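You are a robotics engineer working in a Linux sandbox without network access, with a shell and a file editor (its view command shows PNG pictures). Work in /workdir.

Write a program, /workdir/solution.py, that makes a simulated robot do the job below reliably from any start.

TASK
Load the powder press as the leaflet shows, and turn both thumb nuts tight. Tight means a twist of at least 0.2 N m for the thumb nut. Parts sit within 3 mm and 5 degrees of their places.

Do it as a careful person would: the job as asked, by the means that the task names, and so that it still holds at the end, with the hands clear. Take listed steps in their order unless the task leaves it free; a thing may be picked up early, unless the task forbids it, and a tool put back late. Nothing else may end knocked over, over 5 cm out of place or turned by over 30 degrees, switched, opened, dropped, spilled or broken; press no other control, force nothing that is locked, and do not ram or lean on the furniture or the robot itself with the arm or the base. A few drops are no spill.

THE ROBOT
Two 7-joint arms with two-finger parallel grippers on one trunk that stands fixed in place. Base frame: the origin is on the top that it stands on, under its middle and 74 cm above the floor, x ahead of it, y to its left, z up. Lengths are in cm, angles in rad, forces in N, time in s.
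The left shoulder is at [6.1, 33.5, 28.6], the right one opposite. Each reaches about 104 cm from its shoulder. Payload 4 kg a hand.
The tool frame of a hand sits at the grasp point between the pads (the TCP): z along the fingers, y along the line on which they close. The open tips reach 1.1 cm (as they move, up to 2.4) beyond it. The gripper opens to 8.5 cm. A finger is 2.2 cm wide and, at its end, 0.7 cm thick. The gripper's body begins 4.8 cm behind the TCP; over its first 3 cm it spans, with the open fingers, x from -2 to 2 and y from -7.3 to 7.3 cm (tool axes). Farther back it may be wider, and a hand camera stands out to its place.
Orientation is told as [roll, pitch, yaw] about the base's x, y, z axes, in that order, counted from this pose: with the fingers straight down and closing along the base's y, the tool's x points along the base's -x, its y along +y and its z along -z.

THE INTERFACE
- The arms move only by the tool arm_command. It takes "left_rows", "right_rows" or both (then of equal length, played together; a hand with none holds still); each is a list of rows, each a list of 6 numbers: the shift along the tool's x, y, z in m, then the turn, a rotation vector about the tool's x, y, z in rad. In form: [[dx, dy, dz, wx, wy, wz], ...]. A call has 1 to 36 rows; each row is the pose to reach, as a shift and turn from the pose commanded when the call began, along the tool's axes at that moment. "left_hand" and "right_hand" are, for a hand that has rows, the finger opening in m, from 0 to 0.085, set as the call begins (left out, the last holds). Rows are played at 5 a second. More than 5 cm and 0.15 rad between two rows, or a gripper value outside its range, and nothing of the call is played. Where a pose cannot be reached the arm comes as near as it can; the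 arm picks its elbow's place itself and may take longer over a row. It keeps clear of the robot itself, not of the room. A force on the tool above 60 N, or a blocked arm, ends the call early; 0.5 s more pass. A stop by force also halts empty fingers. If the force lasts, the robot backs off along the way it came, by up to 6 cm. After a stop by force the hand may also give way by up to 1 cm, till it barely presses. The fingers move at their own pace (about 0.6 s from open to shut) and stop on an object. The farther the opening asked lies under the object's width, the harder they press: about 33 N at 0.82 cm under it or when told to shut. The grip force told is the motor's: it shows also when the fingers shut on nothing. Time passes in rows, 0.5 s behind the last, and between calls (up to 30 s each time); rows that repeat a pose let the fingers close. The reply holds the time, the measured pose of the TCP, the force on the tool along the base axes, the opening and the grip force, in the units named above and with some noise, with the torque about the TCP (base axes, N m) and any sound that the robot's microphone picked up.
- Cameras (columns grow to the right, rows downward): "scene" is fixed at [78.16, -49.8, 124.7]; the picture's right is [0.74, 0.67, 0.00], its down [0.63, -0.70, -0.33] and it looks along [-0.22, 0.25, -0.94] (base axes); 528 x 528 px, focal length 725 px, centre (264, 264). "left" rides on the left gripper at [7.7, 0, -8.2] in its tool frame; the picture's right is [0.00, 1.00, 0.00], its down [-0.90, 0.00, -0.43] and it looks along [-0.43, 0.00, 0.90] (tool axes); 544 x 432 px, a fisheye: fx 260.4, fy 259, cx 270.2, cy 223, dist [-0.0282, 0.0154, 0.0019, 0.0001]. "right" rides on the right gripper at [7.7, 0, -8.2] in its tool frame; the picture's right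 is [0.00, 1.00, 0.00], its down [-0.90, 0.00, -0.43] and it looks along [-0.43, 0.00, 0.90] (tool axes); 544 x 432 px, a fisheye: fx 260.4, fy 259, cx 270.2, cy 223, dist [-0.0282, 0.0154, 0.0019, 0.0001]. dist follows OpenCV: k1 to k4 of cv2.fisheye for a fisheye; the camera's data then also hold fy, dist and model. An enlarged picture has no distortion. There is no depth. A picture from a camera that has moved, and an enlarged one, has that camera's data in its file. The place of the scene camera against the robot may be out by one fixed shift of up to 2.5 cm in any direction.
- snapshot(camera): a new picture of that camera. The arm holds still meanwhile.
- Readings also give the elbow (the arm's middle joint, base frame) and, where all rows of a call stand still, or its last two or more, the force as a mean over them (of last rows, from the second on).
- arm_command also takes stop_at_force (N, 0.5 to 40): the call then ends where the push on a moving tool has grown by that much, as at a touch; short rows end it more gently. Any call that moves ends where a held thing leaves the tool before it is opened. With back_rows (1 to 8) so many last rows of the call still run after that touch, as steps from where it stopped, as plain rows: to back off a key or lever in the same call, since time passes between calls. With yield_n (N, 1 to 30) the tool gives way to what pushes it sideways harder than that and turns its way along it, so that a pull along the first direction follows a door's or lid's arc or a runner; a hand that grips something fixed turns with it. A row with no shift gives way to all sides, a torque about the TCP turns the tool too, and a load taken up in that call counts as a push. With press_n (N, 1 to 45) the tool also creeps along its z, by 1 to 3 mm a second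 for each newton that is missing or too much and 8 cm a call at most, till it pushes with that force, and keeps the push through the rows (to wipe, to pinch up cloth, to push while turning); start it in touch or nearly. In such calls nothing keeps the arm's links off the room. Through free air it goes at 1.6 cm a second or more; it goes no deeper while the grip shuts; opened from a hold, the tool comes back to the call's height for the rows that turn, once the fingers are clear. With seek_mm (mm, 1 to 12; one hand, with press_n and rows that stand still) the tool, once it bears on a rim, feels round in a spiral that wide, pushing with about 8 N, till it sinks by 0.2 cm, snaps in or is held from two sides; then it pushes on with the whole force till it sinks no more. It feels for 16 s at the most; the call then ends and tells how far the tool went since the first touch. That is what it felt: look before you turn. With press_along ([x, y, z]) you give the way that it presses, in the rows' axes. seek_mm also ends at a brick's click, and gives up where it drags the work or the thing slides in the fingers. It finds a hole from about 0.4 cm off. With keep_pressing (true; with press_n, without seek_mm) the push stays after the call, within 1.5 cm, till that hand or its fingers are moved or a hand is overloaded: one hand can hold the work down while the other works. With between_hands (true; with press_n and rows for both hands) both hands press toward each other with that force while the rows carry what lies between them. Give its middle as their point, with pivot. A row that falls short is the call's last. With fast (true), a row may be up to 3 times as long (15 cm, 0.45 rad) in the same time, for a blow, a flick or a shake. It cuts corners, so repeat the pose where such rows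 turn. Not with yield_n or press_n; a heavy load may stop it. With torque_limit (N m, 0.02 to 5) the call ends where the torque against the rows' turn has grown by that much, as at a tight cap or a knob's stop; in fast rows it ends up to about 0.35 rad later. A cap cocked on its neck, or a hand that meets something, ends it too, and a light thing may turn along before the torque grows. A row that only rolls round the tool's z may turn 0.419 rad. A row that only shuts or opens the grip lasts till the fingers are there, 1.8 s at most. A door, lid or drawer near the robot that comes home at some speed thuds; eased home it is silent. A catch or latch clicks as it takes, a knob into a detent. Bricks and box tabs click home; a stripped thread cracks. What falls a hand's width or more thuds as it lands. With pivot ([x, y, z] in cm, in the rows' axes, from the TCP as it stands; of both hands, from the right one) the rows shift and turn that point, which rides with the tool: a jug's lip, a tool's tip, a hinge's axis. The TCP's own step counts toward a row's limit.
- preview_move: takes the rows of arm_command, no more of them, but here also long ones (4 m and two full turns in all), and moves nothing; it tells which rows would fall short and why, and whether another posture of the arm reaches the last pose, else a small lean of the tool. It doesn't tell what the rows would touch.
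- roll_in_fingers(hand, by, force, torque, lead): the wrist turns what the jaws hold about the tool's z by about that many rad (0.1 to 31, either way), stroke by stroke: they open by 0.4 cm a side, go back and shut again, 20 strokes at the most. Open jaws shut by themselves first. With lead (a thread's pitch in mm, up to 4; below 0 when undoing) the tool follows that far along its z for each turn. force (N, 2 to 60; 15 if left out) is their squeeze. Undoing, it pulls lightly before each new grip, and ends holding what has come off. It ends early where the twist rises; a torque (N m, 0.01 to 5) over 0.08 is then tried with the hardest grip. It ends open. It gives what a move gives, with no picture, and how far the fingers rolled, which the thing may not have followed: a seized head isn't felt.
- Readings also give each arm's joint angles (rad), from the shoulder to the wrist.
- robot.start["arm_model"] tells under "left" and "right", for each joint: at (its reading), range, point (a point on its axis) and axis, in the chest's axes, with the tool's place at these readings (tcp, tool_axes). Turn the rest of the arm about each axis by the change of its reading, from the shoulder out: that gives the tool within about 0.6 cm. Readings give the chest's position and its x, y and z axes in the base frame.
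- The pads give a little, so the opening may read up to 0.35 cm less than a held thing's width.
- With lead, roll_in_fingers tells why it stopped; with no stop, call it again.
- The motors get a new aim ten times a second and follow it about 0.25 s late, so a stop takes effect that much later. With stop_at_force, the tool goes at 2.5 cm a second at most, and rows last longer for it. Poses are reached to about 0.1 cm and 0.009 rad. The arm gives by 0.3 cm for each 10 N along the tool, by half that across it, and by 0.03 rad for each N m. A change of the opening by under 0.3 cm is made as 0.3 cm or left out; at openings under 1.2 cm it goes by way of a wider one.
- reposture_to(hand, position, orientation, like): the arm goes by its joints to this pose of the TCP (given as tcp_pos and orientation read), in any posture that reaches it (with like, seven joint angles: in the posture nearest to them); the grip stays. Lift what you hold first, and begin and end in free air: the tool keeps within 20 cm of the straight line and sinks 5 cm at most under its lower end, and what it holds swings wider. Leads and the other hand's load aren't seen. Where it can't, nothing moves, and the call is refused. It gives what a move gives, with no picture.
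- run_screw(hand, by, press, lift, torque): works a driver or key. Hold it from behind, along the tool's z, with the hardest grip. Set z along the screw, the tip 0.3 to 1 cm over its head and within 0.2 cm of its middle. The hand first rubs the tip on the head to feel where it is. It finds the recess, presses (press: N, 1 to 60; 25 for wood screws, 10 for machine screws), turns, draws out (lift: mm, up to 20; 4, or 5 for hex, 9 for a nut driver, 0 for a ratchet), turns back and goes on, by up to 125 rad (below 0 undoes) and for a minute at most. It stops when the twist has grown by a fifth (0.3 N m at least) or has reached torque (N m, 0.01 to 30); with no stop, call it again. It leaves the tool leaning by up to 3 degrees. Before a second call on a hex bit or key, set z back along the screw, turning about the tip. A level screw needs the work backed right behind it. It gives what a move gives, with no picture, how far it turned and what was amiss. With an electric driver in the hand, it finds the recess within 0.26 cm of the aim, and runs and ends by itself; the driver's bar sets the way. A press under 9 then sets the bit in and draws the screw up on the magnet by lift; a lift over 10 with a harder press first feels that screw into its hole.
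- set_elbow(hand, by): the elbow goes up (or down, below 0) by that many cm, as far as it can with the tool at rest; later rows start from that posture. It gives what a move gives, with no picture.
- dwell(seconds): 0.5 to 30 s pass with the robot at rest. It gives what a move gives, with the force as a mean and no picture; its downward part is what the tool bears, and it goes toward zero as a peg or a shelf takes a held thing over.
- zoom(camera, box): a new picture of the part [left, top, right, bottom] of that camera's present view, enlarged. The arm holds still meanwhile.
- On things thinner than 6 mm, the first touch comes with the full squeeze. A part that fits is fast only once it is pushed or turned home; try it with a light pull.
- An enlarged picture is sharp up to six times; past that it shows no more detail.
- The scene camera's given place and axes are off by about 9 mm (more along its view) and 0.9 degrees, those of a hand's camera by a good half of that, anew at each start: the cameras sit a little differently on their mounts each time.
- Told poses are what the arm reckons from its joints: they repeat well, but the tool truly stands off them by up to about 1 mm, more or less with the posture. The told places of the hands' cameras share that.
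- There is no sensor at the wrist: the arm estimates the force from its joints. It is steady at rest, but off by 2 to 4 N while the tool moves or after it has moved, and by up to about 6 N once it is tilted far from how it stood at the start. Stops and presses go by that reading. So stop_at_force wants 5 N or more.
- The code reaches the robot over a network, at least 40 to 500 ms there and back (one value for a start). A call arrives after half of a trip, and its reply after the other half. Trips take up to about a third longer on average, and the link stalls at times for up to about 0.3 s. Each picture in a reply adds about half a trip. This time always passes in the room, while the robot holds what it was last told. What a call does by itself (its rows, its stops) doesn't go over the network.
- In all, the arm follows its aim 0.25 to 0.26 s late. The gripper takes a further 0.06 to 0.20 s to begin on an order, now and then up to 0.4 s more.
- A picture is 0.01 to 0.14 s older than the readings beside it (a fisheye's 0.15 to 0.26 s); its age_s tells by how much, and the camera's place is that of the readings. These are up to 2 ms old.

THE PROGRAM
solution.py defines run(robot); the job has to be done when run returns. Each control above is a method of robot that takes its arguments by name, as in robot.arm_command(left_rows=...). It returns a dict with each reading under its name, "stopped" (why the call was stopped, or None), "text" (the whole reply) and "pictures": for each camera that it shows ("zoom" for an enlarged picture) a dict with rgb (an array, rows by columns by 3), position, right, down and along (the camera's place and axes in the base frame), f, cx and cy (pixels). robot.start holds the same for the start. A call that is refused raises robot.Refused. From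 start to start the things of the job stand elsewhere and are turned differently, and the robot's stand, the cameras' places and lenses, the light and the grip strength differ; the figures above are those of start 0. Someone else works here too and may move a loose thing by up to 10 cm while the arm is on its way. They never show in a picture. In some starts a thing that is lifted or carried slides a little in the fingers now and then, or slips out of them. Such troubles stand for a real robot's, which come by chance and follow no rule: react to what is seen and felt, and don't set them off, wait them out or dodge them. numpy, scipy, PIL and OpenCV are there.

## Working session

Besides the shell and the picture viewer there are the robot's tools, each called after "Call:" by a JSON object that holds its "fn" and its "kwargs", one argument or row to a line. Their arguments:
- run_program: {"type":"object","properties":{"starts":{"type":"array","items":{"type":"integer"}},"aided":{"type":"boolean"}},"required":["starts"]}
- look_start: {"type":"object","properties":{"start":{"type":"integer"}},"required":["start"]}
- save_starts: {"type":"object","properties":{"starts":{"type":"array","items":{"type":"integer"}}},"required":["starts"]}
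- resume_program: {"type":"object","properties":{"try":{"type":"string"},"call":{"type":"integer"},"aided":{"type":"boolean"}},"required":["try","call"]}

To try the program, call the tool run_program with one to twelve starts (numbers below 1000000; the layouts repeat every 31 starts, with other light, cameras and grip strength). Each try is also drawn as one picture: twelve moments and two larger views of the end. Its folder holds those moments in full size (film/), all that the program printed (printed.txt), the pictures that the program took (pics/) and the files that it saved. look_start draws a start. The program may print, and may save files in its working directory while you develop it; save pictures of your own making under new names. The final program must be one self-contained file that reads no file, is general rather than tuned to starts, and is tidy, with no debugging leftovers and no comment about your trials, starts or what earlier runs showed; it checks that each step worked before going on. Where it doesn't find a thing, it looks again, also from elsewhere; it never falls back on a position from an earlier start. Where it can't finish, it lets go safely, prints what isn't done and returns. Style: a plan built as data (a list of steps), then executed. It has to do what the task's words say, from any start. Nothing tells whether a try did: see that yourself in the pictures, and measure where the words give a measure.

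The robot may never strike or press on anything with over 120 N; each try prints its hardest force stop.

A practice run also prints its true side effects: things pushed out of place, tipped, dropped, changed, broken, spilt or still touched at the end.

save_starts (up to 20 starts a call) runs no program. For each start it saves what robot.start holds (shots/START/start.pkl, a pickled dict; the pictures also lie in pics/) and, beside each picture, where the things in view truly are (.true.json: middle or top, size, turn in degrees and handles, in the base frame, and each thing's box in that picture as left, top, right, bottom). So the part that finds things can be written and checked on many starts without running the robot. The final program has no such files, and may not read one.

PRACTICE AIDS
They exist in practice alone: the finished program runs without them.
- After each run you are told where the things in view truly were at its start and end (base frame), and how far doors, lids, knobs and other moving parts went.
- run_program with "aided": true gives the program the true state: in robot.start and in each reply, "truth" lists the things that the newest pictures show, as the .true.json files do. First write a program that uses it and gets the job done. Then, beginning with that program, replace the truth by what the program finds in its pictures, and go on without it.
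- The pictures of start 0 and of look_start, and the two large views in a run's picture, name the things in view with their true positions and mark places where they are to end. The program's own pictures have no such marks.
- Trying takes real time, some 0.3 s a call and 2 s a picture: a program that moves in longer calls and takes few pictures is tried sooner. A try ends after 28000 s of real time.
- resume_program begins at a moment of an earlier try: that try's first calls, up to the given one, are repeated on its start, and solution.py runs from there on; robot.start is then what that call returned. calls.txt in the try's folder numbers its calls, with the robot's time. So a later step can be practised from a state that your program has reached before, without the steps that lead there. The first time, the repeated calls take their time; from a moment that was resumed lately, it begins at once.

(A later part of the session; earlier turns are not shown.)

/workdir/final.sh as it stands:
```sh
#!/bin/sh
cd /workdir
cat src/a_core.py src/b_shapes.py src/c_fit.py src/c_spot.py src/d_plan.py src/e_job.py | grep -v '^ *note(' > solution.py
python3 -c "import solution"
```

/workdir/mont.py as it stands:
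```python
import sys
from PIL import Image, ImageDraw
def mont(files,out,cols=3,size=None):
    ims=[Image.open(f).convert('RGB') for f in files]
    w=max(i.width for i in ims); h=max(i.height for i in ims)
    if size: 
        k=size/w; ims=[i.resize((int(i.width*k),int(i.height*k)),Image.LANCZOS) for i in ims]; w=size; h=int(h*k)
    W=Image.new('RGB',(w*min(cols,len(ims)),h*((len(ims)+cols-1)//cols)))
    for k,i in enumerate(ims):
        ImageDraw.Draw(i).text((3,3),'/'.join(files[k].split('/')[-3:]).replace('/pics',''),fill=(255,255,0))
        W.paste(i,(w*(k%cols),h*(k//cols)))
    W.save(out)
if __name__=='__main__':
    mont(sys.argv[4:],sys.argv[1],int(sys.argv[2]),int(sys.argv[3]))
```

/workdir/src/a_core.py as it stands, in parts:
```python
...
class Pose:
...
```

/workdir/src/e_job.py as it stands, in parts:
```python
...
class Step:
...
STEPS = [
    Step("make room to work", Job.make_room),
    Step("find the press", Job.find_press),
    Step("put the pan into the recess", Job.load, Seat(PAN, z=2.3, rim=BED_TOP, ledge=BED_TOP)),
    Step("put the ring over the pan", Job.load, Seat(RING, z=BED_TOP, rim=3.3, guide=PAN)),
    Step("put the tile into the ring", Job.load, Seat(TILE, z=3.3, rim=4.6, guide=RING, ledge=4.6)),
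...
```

```bash
cd /workdir && cat src/a_core.py src/b_shapes.py src/c_fit.py src/c_spot.py src/d_plan.py src/e_job.py src/z_log.py > solution.py && cat >> solution.py <<'E'

_seats=[STEPS[2].seat,STEPS[3].seat]
def _preset(job):
    for s in _seats: job.seated[s]=Pose([0,0,s.z])
STEPS[2:4]=[Step('preset',_preset)]
del STEPS[6:-1]
E
python3 -c "import solution; print([s.title for s in solution.STEPS])"
```

```text
['make room to work', 'find the press', 'preset', 'put the tile into the ring', 'put the plunger on the tile', 'put the bridge over the studs', 'take the hand clear']
```

Call:
{"fn": "resume_program", "kwargs": {
  "try": "031_start2044",
  "call": 200
}}

```text
start 2044: the program ran to its end; ended at 551 s after 197 calls; force stops 0; side effects: none; picture: runs/032_start2044/film.png
truly, at the start (base frame, cm): blush powder pan middle [37.0, -10.7, 1.3], turned 0.0 degrees; guide ring middle [36.6, -23.7, 1.8], turned -145.0 degrees; pressing tile middle [55.5, -33.1, 1.1], turned 41.0 degrees; plunger middle [72.1, -10.7, 2.0], turned 142.0 degrees; press bridge middle [56.2, -23.1, 1.9], turned 170.0 degrees; thumb nut middle [68.5, -26.3, 1.6], turned 26.0 degrees; thumb nut middle [77.8, -17.1, 1.6], turned 96.0 degrees; press leaflet middle [46.0, 10.7, 13.3], turned 6.0 degrees; brown work board middle [50.5, -18.2, 0.9], turned 0.0 degrees; press bed middle [50.5, -14.2, 5.1], turned 0.0 degrees
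truly, at the end (base frame, cm): blush powder pan middle [50.5, -14.2, 2.8], turned -19.0 degrees; guide ring middle [50.6, -14.2, 3.6], turned -174.0 degrees; pressing tile middle [50.6, -14.3, 3.9], turned -155.0 degrees; plunger middle [50.5, -14.2, 5.7], turned 114.0 degrees; press bridge middle [50.5, -14.2, 7.6], turned 180.0 degrees; thumb nut middle [68.5, -26.3, 1.6], turned 26.0 degrees; thumb nut middle [77.8, -17.1, 1.6], turned 96.0 degrees; brown work board middle [50.5, -18.2, 0.9], turned 0.0 degrees; press bed middle [50.5, -14.2, 5.1], turned 0.0 degrees; press leaflet middle [46.0, 10.7, 13.3], turned 6.0 degrees
The press is loaded and both nuts are tight.
```

```bash
cd /workdir && cp final_026.py solution.py && grep -E "step|neighbour|grip|rest|trouble|inspect|measure" runs/032_start2044/notes.txt | cut -c1-190
```

```text
   0    0.0 step make room to work
   3  275.1 step find the press
  33  310.4 step preset
  33  310.4 step put the tile into the ring
  48  333.1 measure tile [ 49.517 -26.597   0.829] 0.004 0.866 True
  54  351.6 measure bridge [ 56.176 -23.502   1.289] 0.418 0.929 True
  54  351.6 neighbour bridge inf True
  54  351.6 grip bridge [ 57.572 -22.451   4.14 ] (np.float64(2.9752295816317336), array([-0.413,  0.07 ,  0.   ])) 3.800 2.772
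  65  369.2 rest [ 63.428 -22.706   3.861] (np.float64(3.757497644707313), array([ 0.003, -0.002,  0.   ]))
  86  402.5 measure tile [ 49.508 -26.577   0.83 ] 0.003 0.903 True
  86  402.5 grip tile [ 49.505 -26.569   3.812] (np.float64(3.141592653589793), array([-0.003, -0.001,  0.   ])) 4.800 0.001
 112  434.5 inspect tile [ 0.064 -0.08   3.3  ] [-0.     0.001  1.   ] 0.902 True
 112  434.5 step put the plunger on the tile
 128  454.7 measure plunger [ 72.096 -10.838   0.75 ] 0.006 0.780 True
 128  454.7 grip plunger [ 72.101 -10.832   4.444] (np.float64(3.141592653589793), array([0., 0., 0.])) 3.397 0.024
 154  489.3 inspect plunger [0.029 0.036 4.5  ] [0.001 0.001 1.   ] 0.793 True
 154  489.3 step put the bridge over the studs
 170  509.7 measure bridge [ 62.507 -23.426   0.812] 0.019 0.949 True
 170  509.7 grip bridge [ 62.509 -23.43    3.433] (np.float64(3.7630447054985527), array([0., 0., 0.])) 3.800 0.368
 196  548.0 inspect bridge [ 0.039 -0.016  7.   ] [0.    0.001 1.   ] 0.851 True
 196  548.0 step take the hand clear
```

```bash
cd /workdir && ./final.sh && cp solution.py final_033.py && rm -rf src_033 && cp -r src src_033 && diff final_026.py solution.py; grep -cE "note\(|pickle|truth|[^_.a-z]open\(" solution.py; awk 'length>130' solution.py | wc -l
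```

```text
727a728
> HINDRANCE = 1.2  # a neighbour that adds more to a grip's cost is set aside
839a841,846
> def grip_cost(part, obstacles):
>     with suppress(Trouble):
>         return choose_grip(part, obstacles).cost
>     return np.inf
> 
> 
904c911
<         self.loose = []  # the room that the loose parts take up
---
>         self.loose = []  # the other loose parts, roughly located
913,914c920,922
<     def obstacles(self):
<         return self.press() + self.loose + [Thing(FITTINGS, self.frame), leaflet_room(self.frame)]
---
>     def obstacles(self, without=None):
>         rooms = [keep_out(thing) for thing in self.loose if thing is not without]
>         return self.press() + rooms + [Thing(FITTINGS, self.frame), leaflet_room(self.frame)]
916,917c924,925
<     def surroundings(self):
<         return self.obstacles() + [Thing(GROUND, self.frame)]
---
>     def surroundings(self, without=None):
>         return self.obstacles(without) + [Thing(GROUND, self.frame)]
975c983
<                         self.loose = [keep_out(thing) for thing in loose if part.apart(thing) > 2.2]
---
>                         self.loose = [thing for thing in loose if part.apart(thing) > 2.2]
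1025a1034,1045
>     def pick_neighbour(self, part):
>         """Takes up a loose neighbour that leaves the fingers little or no room at the part. Tells whether there was one."""
>         hindered = grip_cost(part, self.surroundings())
>         for guess in self.loose if hindered > HINDRANCE else []:
>             if grip_cost(part, self.surroundings(guess)) + HINDRANCE < hindered:
>                 neighbour = self.measure(guess)
>                 if neighbour and grip_cost(neighbour, self.surroundings(guess) + [keep_out(part)]) < np.inf:
>                     self.loose = [part if thing is guess else thing for thing in self.loose]
>                     self.pick(neighbour)
>                     return True
>         return False
> 
1027c1047,1048
<         """Takes the part up, by way of a better place on the board if it cannot be gripped squarely where it lies."""
---
>         """Takes the part up. A neighbour in the way, or the part if it cannot be gripped squarely where it lies,
>         is first set down on a free place."""
1029,1031c1050,1053
<             self.pick(part)
<             if self.held_squarely():
<                 return
---
>             if not self.pick_neighbour(part):
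>                 self.pick(part)
>                 if self.held_squarely():
>                     return
0
0
```

Call:
{"fn": "run_program", "kwargs": {
  "starts": [3005,3008,3011,3016,3019,3022,3025,3028,3031,3033,3034,3037]
}}

```text
start 3005: the program ran to its end; ended at 917 s after 463 calls; force stops 0; side effects: none; picture: runs/033_start3005/film.png
truly, at the start (base frame, cm): blush powder pan middle [37.0, -10.7, 1.3], turned 0.0 degrees; guide ring middle [36.6, -23.7, 1.8], turned -145.0 degrees; pressing tile middle [55.5, -33.1, 1.1], turned 41.0 degrees; plunger middle [72.1, -10.7, 2.0], turned 142.0 degrees; press bridge middle [56.2, -23.1, 1.9], turned 170.0 degrees; thumb nut middle [68.5, -26.3, 1.6], turned 26.0 degrees; thumb nut middle [77.8, -17.1, 1.6], turned 96.0 degrees; press leaflet middle [46.0, 10.7, 13.3], turned 6.0 degrees; press bed middle [50.5, -14.2, 5.1], turned 0.0 degrees; brown work board middle [50.5, -18.2, 0.9], turned 0.0 degrees
truly, at the end (base frame, cm): blush powder pan middle [50.5, -14.2, 2.8], turned -13.0 degrees; guide ring middle [50.5, -14.2, 3.6], turned -174.0 degrees; pressing tile middle [50.6, -14.1, 3.9], turned 11.0 degrees; plunger middle [50.5, -14.1, 5.7], turned 98.0 degrees; press bridge middle [50.5, -14.2, 7.6], turned 180.0 degrees; thumb nut middle [45.9, -14.2, 8.9], turned -11.0 degrees; thumb nut middle [55.1, -14.3, 8.9], turned 41.0 degrees; brown work board middle [50.5, -18.2, 0.9], turned 0.0 degrees; press bed middle [50.5, -14.2, 5.1], turned 0.0 degrees; press leaflet middle [46.0, 10.7, 13.3], turned 6.0 degrees
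Trying to put the pan into the recess: it is no longer where it was
The press is loaded and both nuts are tight.

start 3008: the program ran to its end; ended at 1027 s after 507 calls; force stops 0; side effects: none; picture: runs/033_start3008/film.png
truly, at the start (base frame, cm): blush powder pan middle [39.5, -24.6, 1.3], turned 36.0 degrees; guide ring middle [35.6, -16.8, 1.8], turned 102.0 degrees; pressing tile middle [32.1, -28.7, 1.4], turned 128.0 degrees; plunger middle [65.8, -19.6, 2.0], turned -49.0 degrees; press bridge middle [48.2, -25.4, 2.3], turned -151.0 degrees; thumb nut middle [51.6, -33.2, 1.1], turned -27.0 degrees; thumb nut middle [75.8, -16.4, 1.6], turned 132.0 degrees; press leaflet middle [54.1, 12.0, 13.3], turned 9.0 degrees; press bed middle [50.5, -14.2, 5.1], turned 0.0 degrees; brown work board middle [50.5, -18.2, 0.9], turned 0.0 degrees
truly, at the end (base frame, cm): blush powder pan middle [50.6, -14.2, 2.8], turned 8.0 degrees; guide ring middle [50.6, -14.2, 3.6], turned 74.0 degrees; pressing tile middle [50.5, -14.2, 3.9], turned 99.0 degrees; plunger middle [50.5, -14.1, 5.7], turned -79.0 degrees; press bridge middle [50.6, -14.2, 7.6], turned 179.0 degrees; thumb nut middle [55.1, -14.2, 8.9], turned -71.0 degrees; thumb nut middle [45.9, -14.2, 8.9], turned 101.0 degrees; brown work board middle [50.5, -18.2, 0.9], turned 0.0 degrees; press bed middle [50.5, -14.2, 5.1], turned 0.0 degrees; press leaflet middle [54.1, 12.0, 13.3], turned 9.0 degrees
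Trying to put the first nut on its stud: it is no longer where it was
The press is loaded and both nuts are tight.

start 3011: the program ran to its end; ended at 1133 s after 502 calls; force stops 0; side effects: none; picture: runs/033_start3011/film.png
truly, at the start (base frame, cm): blush powder pan middle [37.0, -10.7, 1.3], turned 0.0 degrees; guide ring middle [37.0, -19.2, 1.8], turned 0.0 degrees; pressing tile middle [22.1, -18.6, 1.3], turned 39.0 degrees; plunger middle [77.8, -13.9, 2.0], turned 11.0 degrees; press bridge middle [46.2, -26.5, 2.1], turned 89.0 degrees; thumb nut middle [69.7, -6.2, 1.6], turned -108.0 degrees; thumb nut middle [75.7, -19.8, 1.6], turned -110.0 degrees; press leaflet middle [52.1, 11.1, 13.3], turned -7.0 degrees; brown work board middle [50.5, -18.2, 0.9], turned 0.0 degrees; press bed middle [50.5, -14.2, 5.1], turned 0.0 degrees
truly, at the end (base frame, cm): blush powder pan middle [50.5, -14.2, 2.8], turned -24.0 degrees; guide ring middle [50.5, -14.3, 3.6], turned -29.0 degrees; pressing tile middle [50.5, -14.2, 3.9], turned 7.0 degrees; plunger middle [50.5, -14.2, 5.7], turned -33.0 degrees; press bridge middle [50.5, -14.2, 7.6], turned -1.0 degrees; thumb nut middle [55.1, -14.2, 8.9], turned -147.0 degrees; thumb nut middle [45.9, -14.2, 8.9], turned -162.0 degrees; brown work board middle [50.5, -18.2, 0.9], turned 0.0 degrees; press bed middle [50.5, -14.2, 5.1], turned 0.0 degrees; press leaflet middle [52.1, 11.1, 13.3], turned -7.0 degrees
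The press is loaded and both nuts are tight.

start 3016: the program ran to its end; ended at 1003 s after 504 calls; force stops 0; side effects: none; picture: runs/033_start3016/film.png
truly, at the start (base frame, cm): blush powder pan middle [35.5, -25.7, 1.3], turned 134.0 degrees; guide ring middle [31.5, -15.6, 1.8], turned -136.0 degrees; pressing tile middle [12.5, -15.8, 0.6], turned 135.0 degrees; plunger middle [70.8, -9.6, 2.0], turned -58.0 degrees; press bridge middle [45.5, -25.7, 2.4], turned 0.0 degrees; thumb nut middle [37.8, -32.8, 1.3], turned -34.0 degrees; thumb nut middle [71.7, -17.2, 1.6], turned -23.0 degrees; press leaflet middle [46.7, 11.1, 13.3], turned -8.0 degrees; press bed middle [45.5, -14.2, 5.1], turned 0.0 degrees; brown work board middle [45.5, -18.2, 0.9], turned 0.0 degrees
truly, at the end (base frame, cm): blush powder pan middle [45.5, -14.2, 2.8], turned 105.0 degrees; guide ring middle [45.4, -14.2, 3.6], turned -165.0 degrees; pressing tile middle [45.3, -14.2, 3.9], turned 106.0 degrees; plunger middle [45.5, -14.2, 5.7], turned -88.0 degrees; press bridge middle [45.5, -14.2, 7.6], turned -1.0 degrees; thumb nut middle [50.1, -14.3, 8.9], turned -84.0 degrees; thumb nut middle [40.9, -14.2, 8.9], turned -61.0 degrees; brown work board middle [45.5, -18.2, 0.9], turned 0.0 degrees; press bed middle [45.5, -14.2, 5.1], turned -1.0 degrees; press leaflet middle [46.7, 11.1, 13.3], turned -8.0 degrees
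The press is loaded and both nuts are tight.

start 3019: the program ran to its end; ended at 969 s after 485 calls; force stops 0; side effects: none; picture: runs/033_start3019/film.png
truly, at the start (base frame, cm): blush powder pan middle [34.7, -25.5, 1.3], turned 85.0 degrees; guide ring middle [37.0, -19.2, 1.8], turned 0.0 degrees; pressing tile middle [27.6, -25.5, 1.4], turned -19.0 degrees; plunger middle [72.5, -8.0, 2.0], turned -81.0 degrees; press bridge middle [53.2, -23.6, 2.3], turned 10.0 degrees; thumb nut middle [46.3, -6.4, 1.6], turned -39.0 degrees; thumb nut middle [72.6, -18.8, 1.6], turned -142.0 degrees; press leaflet middle [54.9, 12.6, 13.3], turned 0.0 degrees; press bed middle [50.5, -14.2, 5.1], turned 0.0 degrees; brown work board middle [50.5, -18.2, 0.9], turned 0.0 degrees
truly, at the end (base frame, cm): blush powder pan middle [50.5, -14.3, 2.8], turned 63.0 degrees; guide ring middle [50.5, -14.2, 3.6], turned -29.0 degrees; pressing tile middle [50.4, -14.1, 3.9], turned -64.0 degrees; plunger middle [50.5, -14.3, 5.7], turned -127.0 degrees; press bridge middle [50.6, -14.3, 7.6], turned 0.0 degrees; thumb nut middle [55.1, -14.3, 8.9], turned -127.0 degrees; thumb nut middle [45.9, -14.2, 8.9], turned 170.0 degrees; brown work board middle [50.5, -18.2, 0.9], turned 0.0 degrees; press bed middle [50.5, -14.3, 5.1], turned 0.0 degrees; press leaflet middle [54.9, 12.6, 13.3], turned 0.0 degrees
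Trying to put the pan into the recess: it is no longer where it was
Trying to put the first nut on its stud: stopped in row 9 (right hand): the held thing left the tool; the commanded pose is now the measured one
The press is loaded and both nuts are tight.

start 3022: the program ran to its end; ended at 1054 s after 444 calls; force stops 0; side effects: none; picture: runs/033_start3022/film.png
truly, at the start (base frame, cm): blush powder pan middle [42.0, -10.7, 1.3], turned 0.0 degrees; guide ring middle [42.9, -21.5, 1.8], turned 149.0 degrees; pressing tile middle [46.8, -31.0, 1.4], turned 90.0 degrees; plunger middle [63.3, -5.7, 2.0], turned -11.0 degrees; press bridge middle [60.9, -23.3, 2.0], turned 178.0 degrees; thumb nut middle [71.0, -6.2, 1.6], turned 42.0 degrees; thumb nut middle [79.5, -19.4, 1.6], turned 135.0 degrees; press leaflet middle [55.2, 10.3, 13.3], turned 4.0 degrees; press bed middle [55.5, -14.2, 5.1], turned 0.0 degrees; brown work board middle [55.5, -18.2, 0.9], turned 0.0 degrees
truly, at the end (base frame, cm): blush powder pan middle [55.5, -14.2, 2.8], turned -29.0 degrees; guide ring middle [55.5, -14.1, 3.6], turned 120.0 degrees; pressing tile middle [55.6, -14.0, 3.9], turned 60.0 degrees; plunger middle [55.5, -14.1, 5.7], turned -41.0 degrees; press bridge middle [55.6, -14.2, 7.6], turned 180.0 degrees; thumb nut middle [60.1, -14.3, 8.9], turned -17.0 degrees; thumb nut middle [50.9, -14.2, 8.9], turned 83.0 degrees; brown work board middle [55.5, -18.2, 0.9], turned 0.0 degrees; press bed middle [55.5, -14.2, 5.1], turned -1.0 degrees; press leaflet middle [55.2, 10.3, 13.3], turned 4.0 degrees
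The press is loaded and both nuts are tight.

start 3025: the program ran to its end; ended at 977 s after 491 calls; force stops 0; side effects: none; picture: runs/033_start3025/film.png
truly, at the start (base frame, cm): blush powder pan middle [32.0, -10.7, 1.3], turned 0.0 degrees; guide ring middle [32.5, -21.2, 1.8], turned -147.0 degrees; pressing tile middle [20.8, -14.2, 1.4], turned 172.0 degrees; plunger middle [62.8, -8.3, 2.0], turned 142.0 degrees; press bridge middle [45.5, -25.7, 2.4], turned 0.0 degrees; thumb nut middle [75.6, -23.2, 0.8], turned -54.0 degrees; thumb nut middle [65.1, -18.2, 1.6], turned 9.0 degrees; press leaflet middle [48.3, 12.4, 13.3], turned -3.0 degrees; brown work board middle [45.5, -18.2, 0.9], turned 0.0 degrees; press bed middle [45.5, -14.2, 5.1], turned 0.0 degrees
truly, at the end (base frame, cm): blush powder pan middle [45.5, -14.2, 2.8], turned -29.0 degrees; guide ring middle [45.5, -14.2, 3.6], turned -176.0 degrees; pressing tile middle [45.6, -14.2, 3.9], turned 90.0 degrees; plunger middle [45.5, -14.2, 5.7], turned 113.0 degrees; press bridge middle [45.5, -14.2, 7.6], turned -1.0 degrees; thumb nut middle [50.1, -14.3, 8.9], turned -102.0 degrees; thumb nut middle [40.9, -14.2, 8.9], turned -32.0 degrees; brown work board middle [45.5, -18.2, 0.9], turned 0.0 degrees; press bed middle [45.5, -14.2, 5.1], turned -1.0 degrees; press leaflet middle [48.3, 12.4, 13.3], turned -3.0 degrees
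Trying to turn the first nut tight: the nut stands 0.0 cm above the bridge and bore 0.22 N m
The press is loaded and both nuts are tight.

start 3028: the program ran to its end; ended at 925 s after 469 calls; force stops 0; side effects: none; picture: runs/033_start3028/film.png
truly, at the start (base frame, cm): blush powder pan middle [37.3, -12.8, 1.3], turned 162.0 degrees; guide ring middle [37.2, -26.5, 1.8], turned 61.0 degrees; pressing tile middle [24.7, -14.3, 1.4], turned 161.0 degrees; plunger middle [57.7, -33.2, 1.7], turned 174.0 degrees; press bridge middle [50.5, -25.7, 2.4], turned 0.0 degrees; thumb nut middle [65.9, -27.3, 1.6], turned -75.0 degrees; thumb nut middle [69.3, -20.7, 1.6], turned -161.0 degrees; press leaflet middle [53.2, 9.4, 13.3], turned 3.0 degrees; press bed middle [50.5, -14.2, 5.1], turned 0.0 degrees; brown work board middle [50.5, -18.2, 0.9], turned 0.0 degrees
truly, at the end (base frame, cm): blush powder pan middle [50.5, -14.2, 2.8], turned 133.0 degrees; guide ring middle [50.6, -14.2, 3.6], turned 56.0 degrees; pressing tile middle [50.5, -14.2, 3.9], turned 130.0 degrees; plunger middle [50.6, -14.1, 5.7], turned 144.0 degrees; press bridge middle [50.5, -14.2, 7.6], turned -1.0 degrees; thumb nut middle [45.9, -14.2, 8.9], turned -117.0 degrees; thumb nut middle [55.1, -14.2, 8.9], turned 154.0 degrees; brown work board middle [50.5, -18.2, 0.9], turned 0.0 degrees; press bed middle [50.5, -14.2, 5.1], turned 0.0 degrees; press leaflet middle [53.2, 9.4, 13.3], turned 3.0 degrees
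Trying to put the ring over the pan: it is no longer where it was
The press is loaded and both nuts are tight.

start 3031: the program ran to its end; ended at 953 s after 488 calls; force stops 0; side effects: none; picture: runs/033_start3031/film.png
truly, at the start (base frame, cm): blush powder pan middle [37.0, -10.7, 1.3], turned 0.0 degrees; guide ring middle [37.0, -19.2, 1.8], turned 0.0 degrees; pressing tile middle [21.6, -13.5, 1.1], turned -50.0 degrees; plunger middle [60.6, -5.3, 2.0], turned -75.0 degrees; press bridge middle [46.2, -25.4, 2.3], turned -40.0 degrees; thumb nut middle [71.4, -24.3, 1.6], turned -15.0 degrees; thumb nut middle [75.3, -18.0, 1.6], turned 121.0 degrees; press leaflet middle [46.5, 10.5, 13.3], turned -3.0 degrees; press bed middle [50.5, -14.2, 5.1], turned 0.0 degrees; brown work board middle [50.5, -18.2, 0.9], turned 0.0 degrees
truly, at the end (base frame, cm): blush powder pan middle [50.5, -14.2, 2.8], turned -29.0 degrees; guide ring middle [50.6, -14.2, 3.6], turned -29.0 degrees; pressing tile middle [50.5, -14.2, 3.9], turned -72.0 degrees; plunger middle [50.5, -14.2, 5.7], turned -104.0 degrees; press bridge middle [50.5, -14.2, 7.6], turned 0.0 degrees; thumb nut middle [45.9, -14.2, 8.9], turned -58.0 degrees; thumb nut middle [55.1, -14.2, 8.9], turned 69.0 degrees; brown work board middle [50.5, -18.2, 0.9], turned 0.0 degrees; press bed middle [50.5, -14.2, 5.1], turned 0.0 degrees; press leaflet middle [46.5, 10.5, 13.3], turned -3.0 degrees
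Trying to put the tile into the ring: it is no longer where it was
The press is loaded and both nuts are tight.

start 3033: the program ran to its end; ended at 934 s after 469 calls; force stops 0; side effects: none; picture: runs/033_start3033/film.png
truly, at the start (base frame, cm): blush powder pan middle [37.0, -10.7, 1.3], turned 0.0 degrees; guide ring middle [40.5, -23.8, 1.8], turned -162.0 degrees; pressing tile middle [45.2, -5.2, 1.4], turned -159.0 degrees; plunger middle [48.8, -31.5, 2.0], turned -13.0 degrees; press bridge middle [55.0, -23.1, 1.9], turned 180.0 degrees; thumb nut middle [71.1, -5.7, 1.6], turned -131.0 degrees; thumb nut middle [69.6, -20.9, 1.6], turned 55.0 degrees; press leaflet middle [53.3, 10.7, 13.3], turned -1.0 degrees; press bed middle [50.5, -14.2, 5.1], turned 0.0 degrees; brown work board middle [50.5, -18.2, 0.9], turned 0.0 degrees
truly, at the end (base frame, cm): blush powder pan middle [50.5, -14.2, 2.8], turned -29.0 degrees; guide ring middle [50.5, -14.2, 3.6], turned 169.0 degrees; pressing tile middle [50.6, -14.2, 3.9], turned 171.0 degrees; plunger middle [50.4, -14.2, 5.7], turned -42.0 degrees; press bridge middle [50.6, -14.3, 7.6], turned 179.0 degrees; thumb nut middle [55.1, -14.3, 8.9], turned 168.0 degrees; thumb nut middle [45.9, -14.2, 8.9], turned 11.0 degrees; brown work board middle [50.5, -18.2, 0.9], turned 0.0 degrees; press bed middle [50.5, -14.2, 5.1], turned -1.0 degrees; press leaflet middle [53.3, 10.7, 13.3], turned -1.0 degrees
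The press is loaded and both nuts are tight.

start 3034: the program ran to its end; ended at 931 s after 469 calls; force stops 0; side effects: none; picture: runs/033_start3034/film.png
truly, at the start (base frame, cm): blush powder pan middle [35.7, -13.1, 1.3], turned 126.0 degrees; guide ring middle [40.0, -25.8, 1.8], turned -77.0 degrees; pressing tile middle [23.1, -11.4, 1.4], turned 165.0 degrees; plunger middle [72.4, -13.7, 2.0], turned -136.0 degrees; press bridge middle [50.5, -25.7, 2.4], turned 0.0 degrees; thumb nut middle [65.4, -14.5, 1.6], turned -131.0 degrees; thumb nut middle [72.7, -21.1, 1.6], turned 28.0 degrees; press leaflet middle [52.5, 11.2, 13.3], turned -9.0 degrees; press bed middle [50.5, -14.2, 5.1], turned 0.0 degrees; brown work board middle [50.5, -18.2, 0.9], turned 0.0 degrees
truly, at the end (base frame, cm): blush powder pan middle [50.5, -14.3, 2.8], turned 97.0 degrees; guide ring middle [50.5, -14.2, 3.6], turned -106.0 degrees; pressing tile middle [50.6, -14.1, 3.9], turned 135.0 degrees; plunger middle [50.5, -14.2, 5.7], turned -164.0 degrees; press bridge middle [50.6, -14.3, 7.6], turned -1.0 degrees; thumb nut middle [45.9, -14.2, 8.9], turned -152.0 degrees; thumb nut middle [55.1, -14.3, 8.9], turned -18.0 degrees; brown work board middle [50.5, -18.2, 0.9], turned 0.0 degrees; press bed middle [50.5, -14.2, 5.1], turned 0.0 degrees; press leaflet middle [52.5, 11.2, 13.3], turned -9.0 degrees
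Trying to put the first nut on its stud: it is no longer where it was
The press is loaded and both nuts are tight.

start 3037: the program ran to its end; ended at 960 s after 490 calls; force stops 0; side effects: none; picture: runs/033_start3037/film.png
truly, at the start (base frame, cm): blush powder pan middle [35.6, -13.1, 1.3], turned 121.0 degrees; guide ring middle [37.5, -21.2, 1.8], turned -31.0 degrees; pressing tile middle [34.8, -29.1, 1.4], turned 25.0 degrees; plunger middle [79.5, -10.4, 1.7], turned -139.0 degrees; press bridge middle [50.5, -25.7, 2.4], turned 0.0 degrees; thumb nut middle [47.2, -4.5, 1.6], turned -159.0 degrees; thumb nut middle [69.0, -20.6, 1.6], turned 141.0 degrees; press leaflet middle [46.4, 12.1, 13.3], turned 2.0 degrees; press bed middle [50.5, -14.2, 5.1], turned 0.0 degrees; brown work board middle [50.5, -18.2, 0.9], turned 0.0 degrees
truly, at the end (base frame, cm): blush powder pan middle [50.5, -14.2, 2.8], turned 92.0 degrees; guide ring middle [50.6, -14.2, 3.6], turned -61.0 degrees; pressing tile middle [50.5, -14.2, 3.9], turned -8.0 degrees; plunger middle [50.5, -14.1, 5.7], turned -175.0 degrees; press bridge middle [50.5, -14.2, 7.6], turned -1.0 degrees; thumb nut middle [55.1, -14.3, 8.9], turned 155.0 degrees; thumb nut middle [45.9, -14.2, 8.9], turned 100.0 degrees; brown work board middle [50.5, -18.2, 0.9], turned 0.0 degrees; press bed middle [50.5, -14.2, 5.1], turned -1.0 degrees; press leaflet middle [46.4, 12.1, 13.3], turned 2.0 degrees
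Trying to put the plunger on the tile: stopped in row 11 (right hand): the held thing left the tool; the commanded pose is now the measured one
Trying to put the bridge over the studs: stopped in row 4 (right hand): the held thing left the tool; the commanded pose is now the measured one
The press is loaded and both nuts are tight.
```

```bash
cd /workdir && cmp solution.py final_033.py && cmp solution.py runs/033_start3037/solution.py && echo "solution.py is the tested file"; python3 mont.py pics/m1.png 4 300 $(for d in runs/033_*; do ls $d/pics/*_zoom.png | sort -V | tail -2 | head -1; done); cat runs/033_*/printed.txt | sed 's/.*: \(it is no longer\|the held thing left\|the nut stands\).*/\1/' | sort | uniq -c
```

```text
solution.py is the tested file
     12 The press is loaded and both nuts are tight.
      6 it is no longer
      3 the held thing left
      1 the nut stands
```

View /workdir/pics/m1.png

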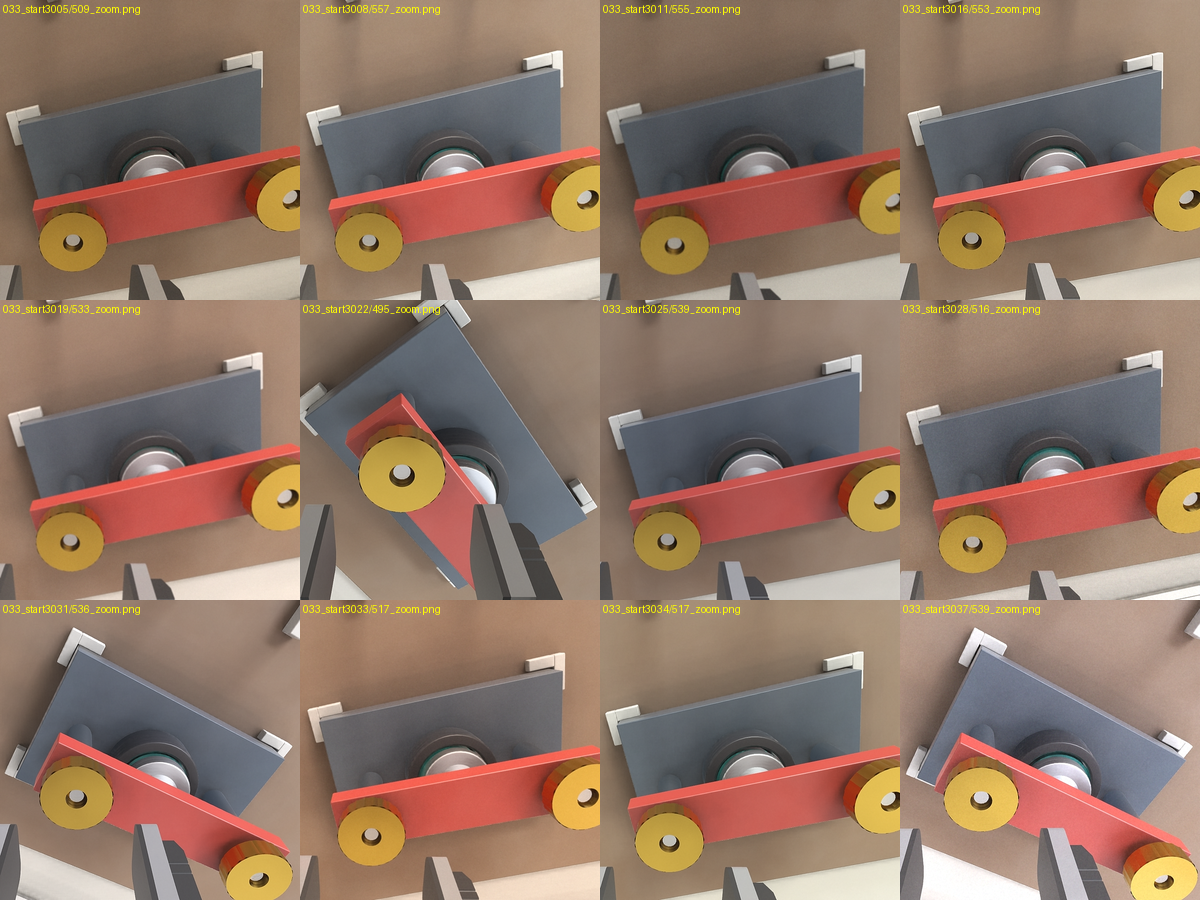

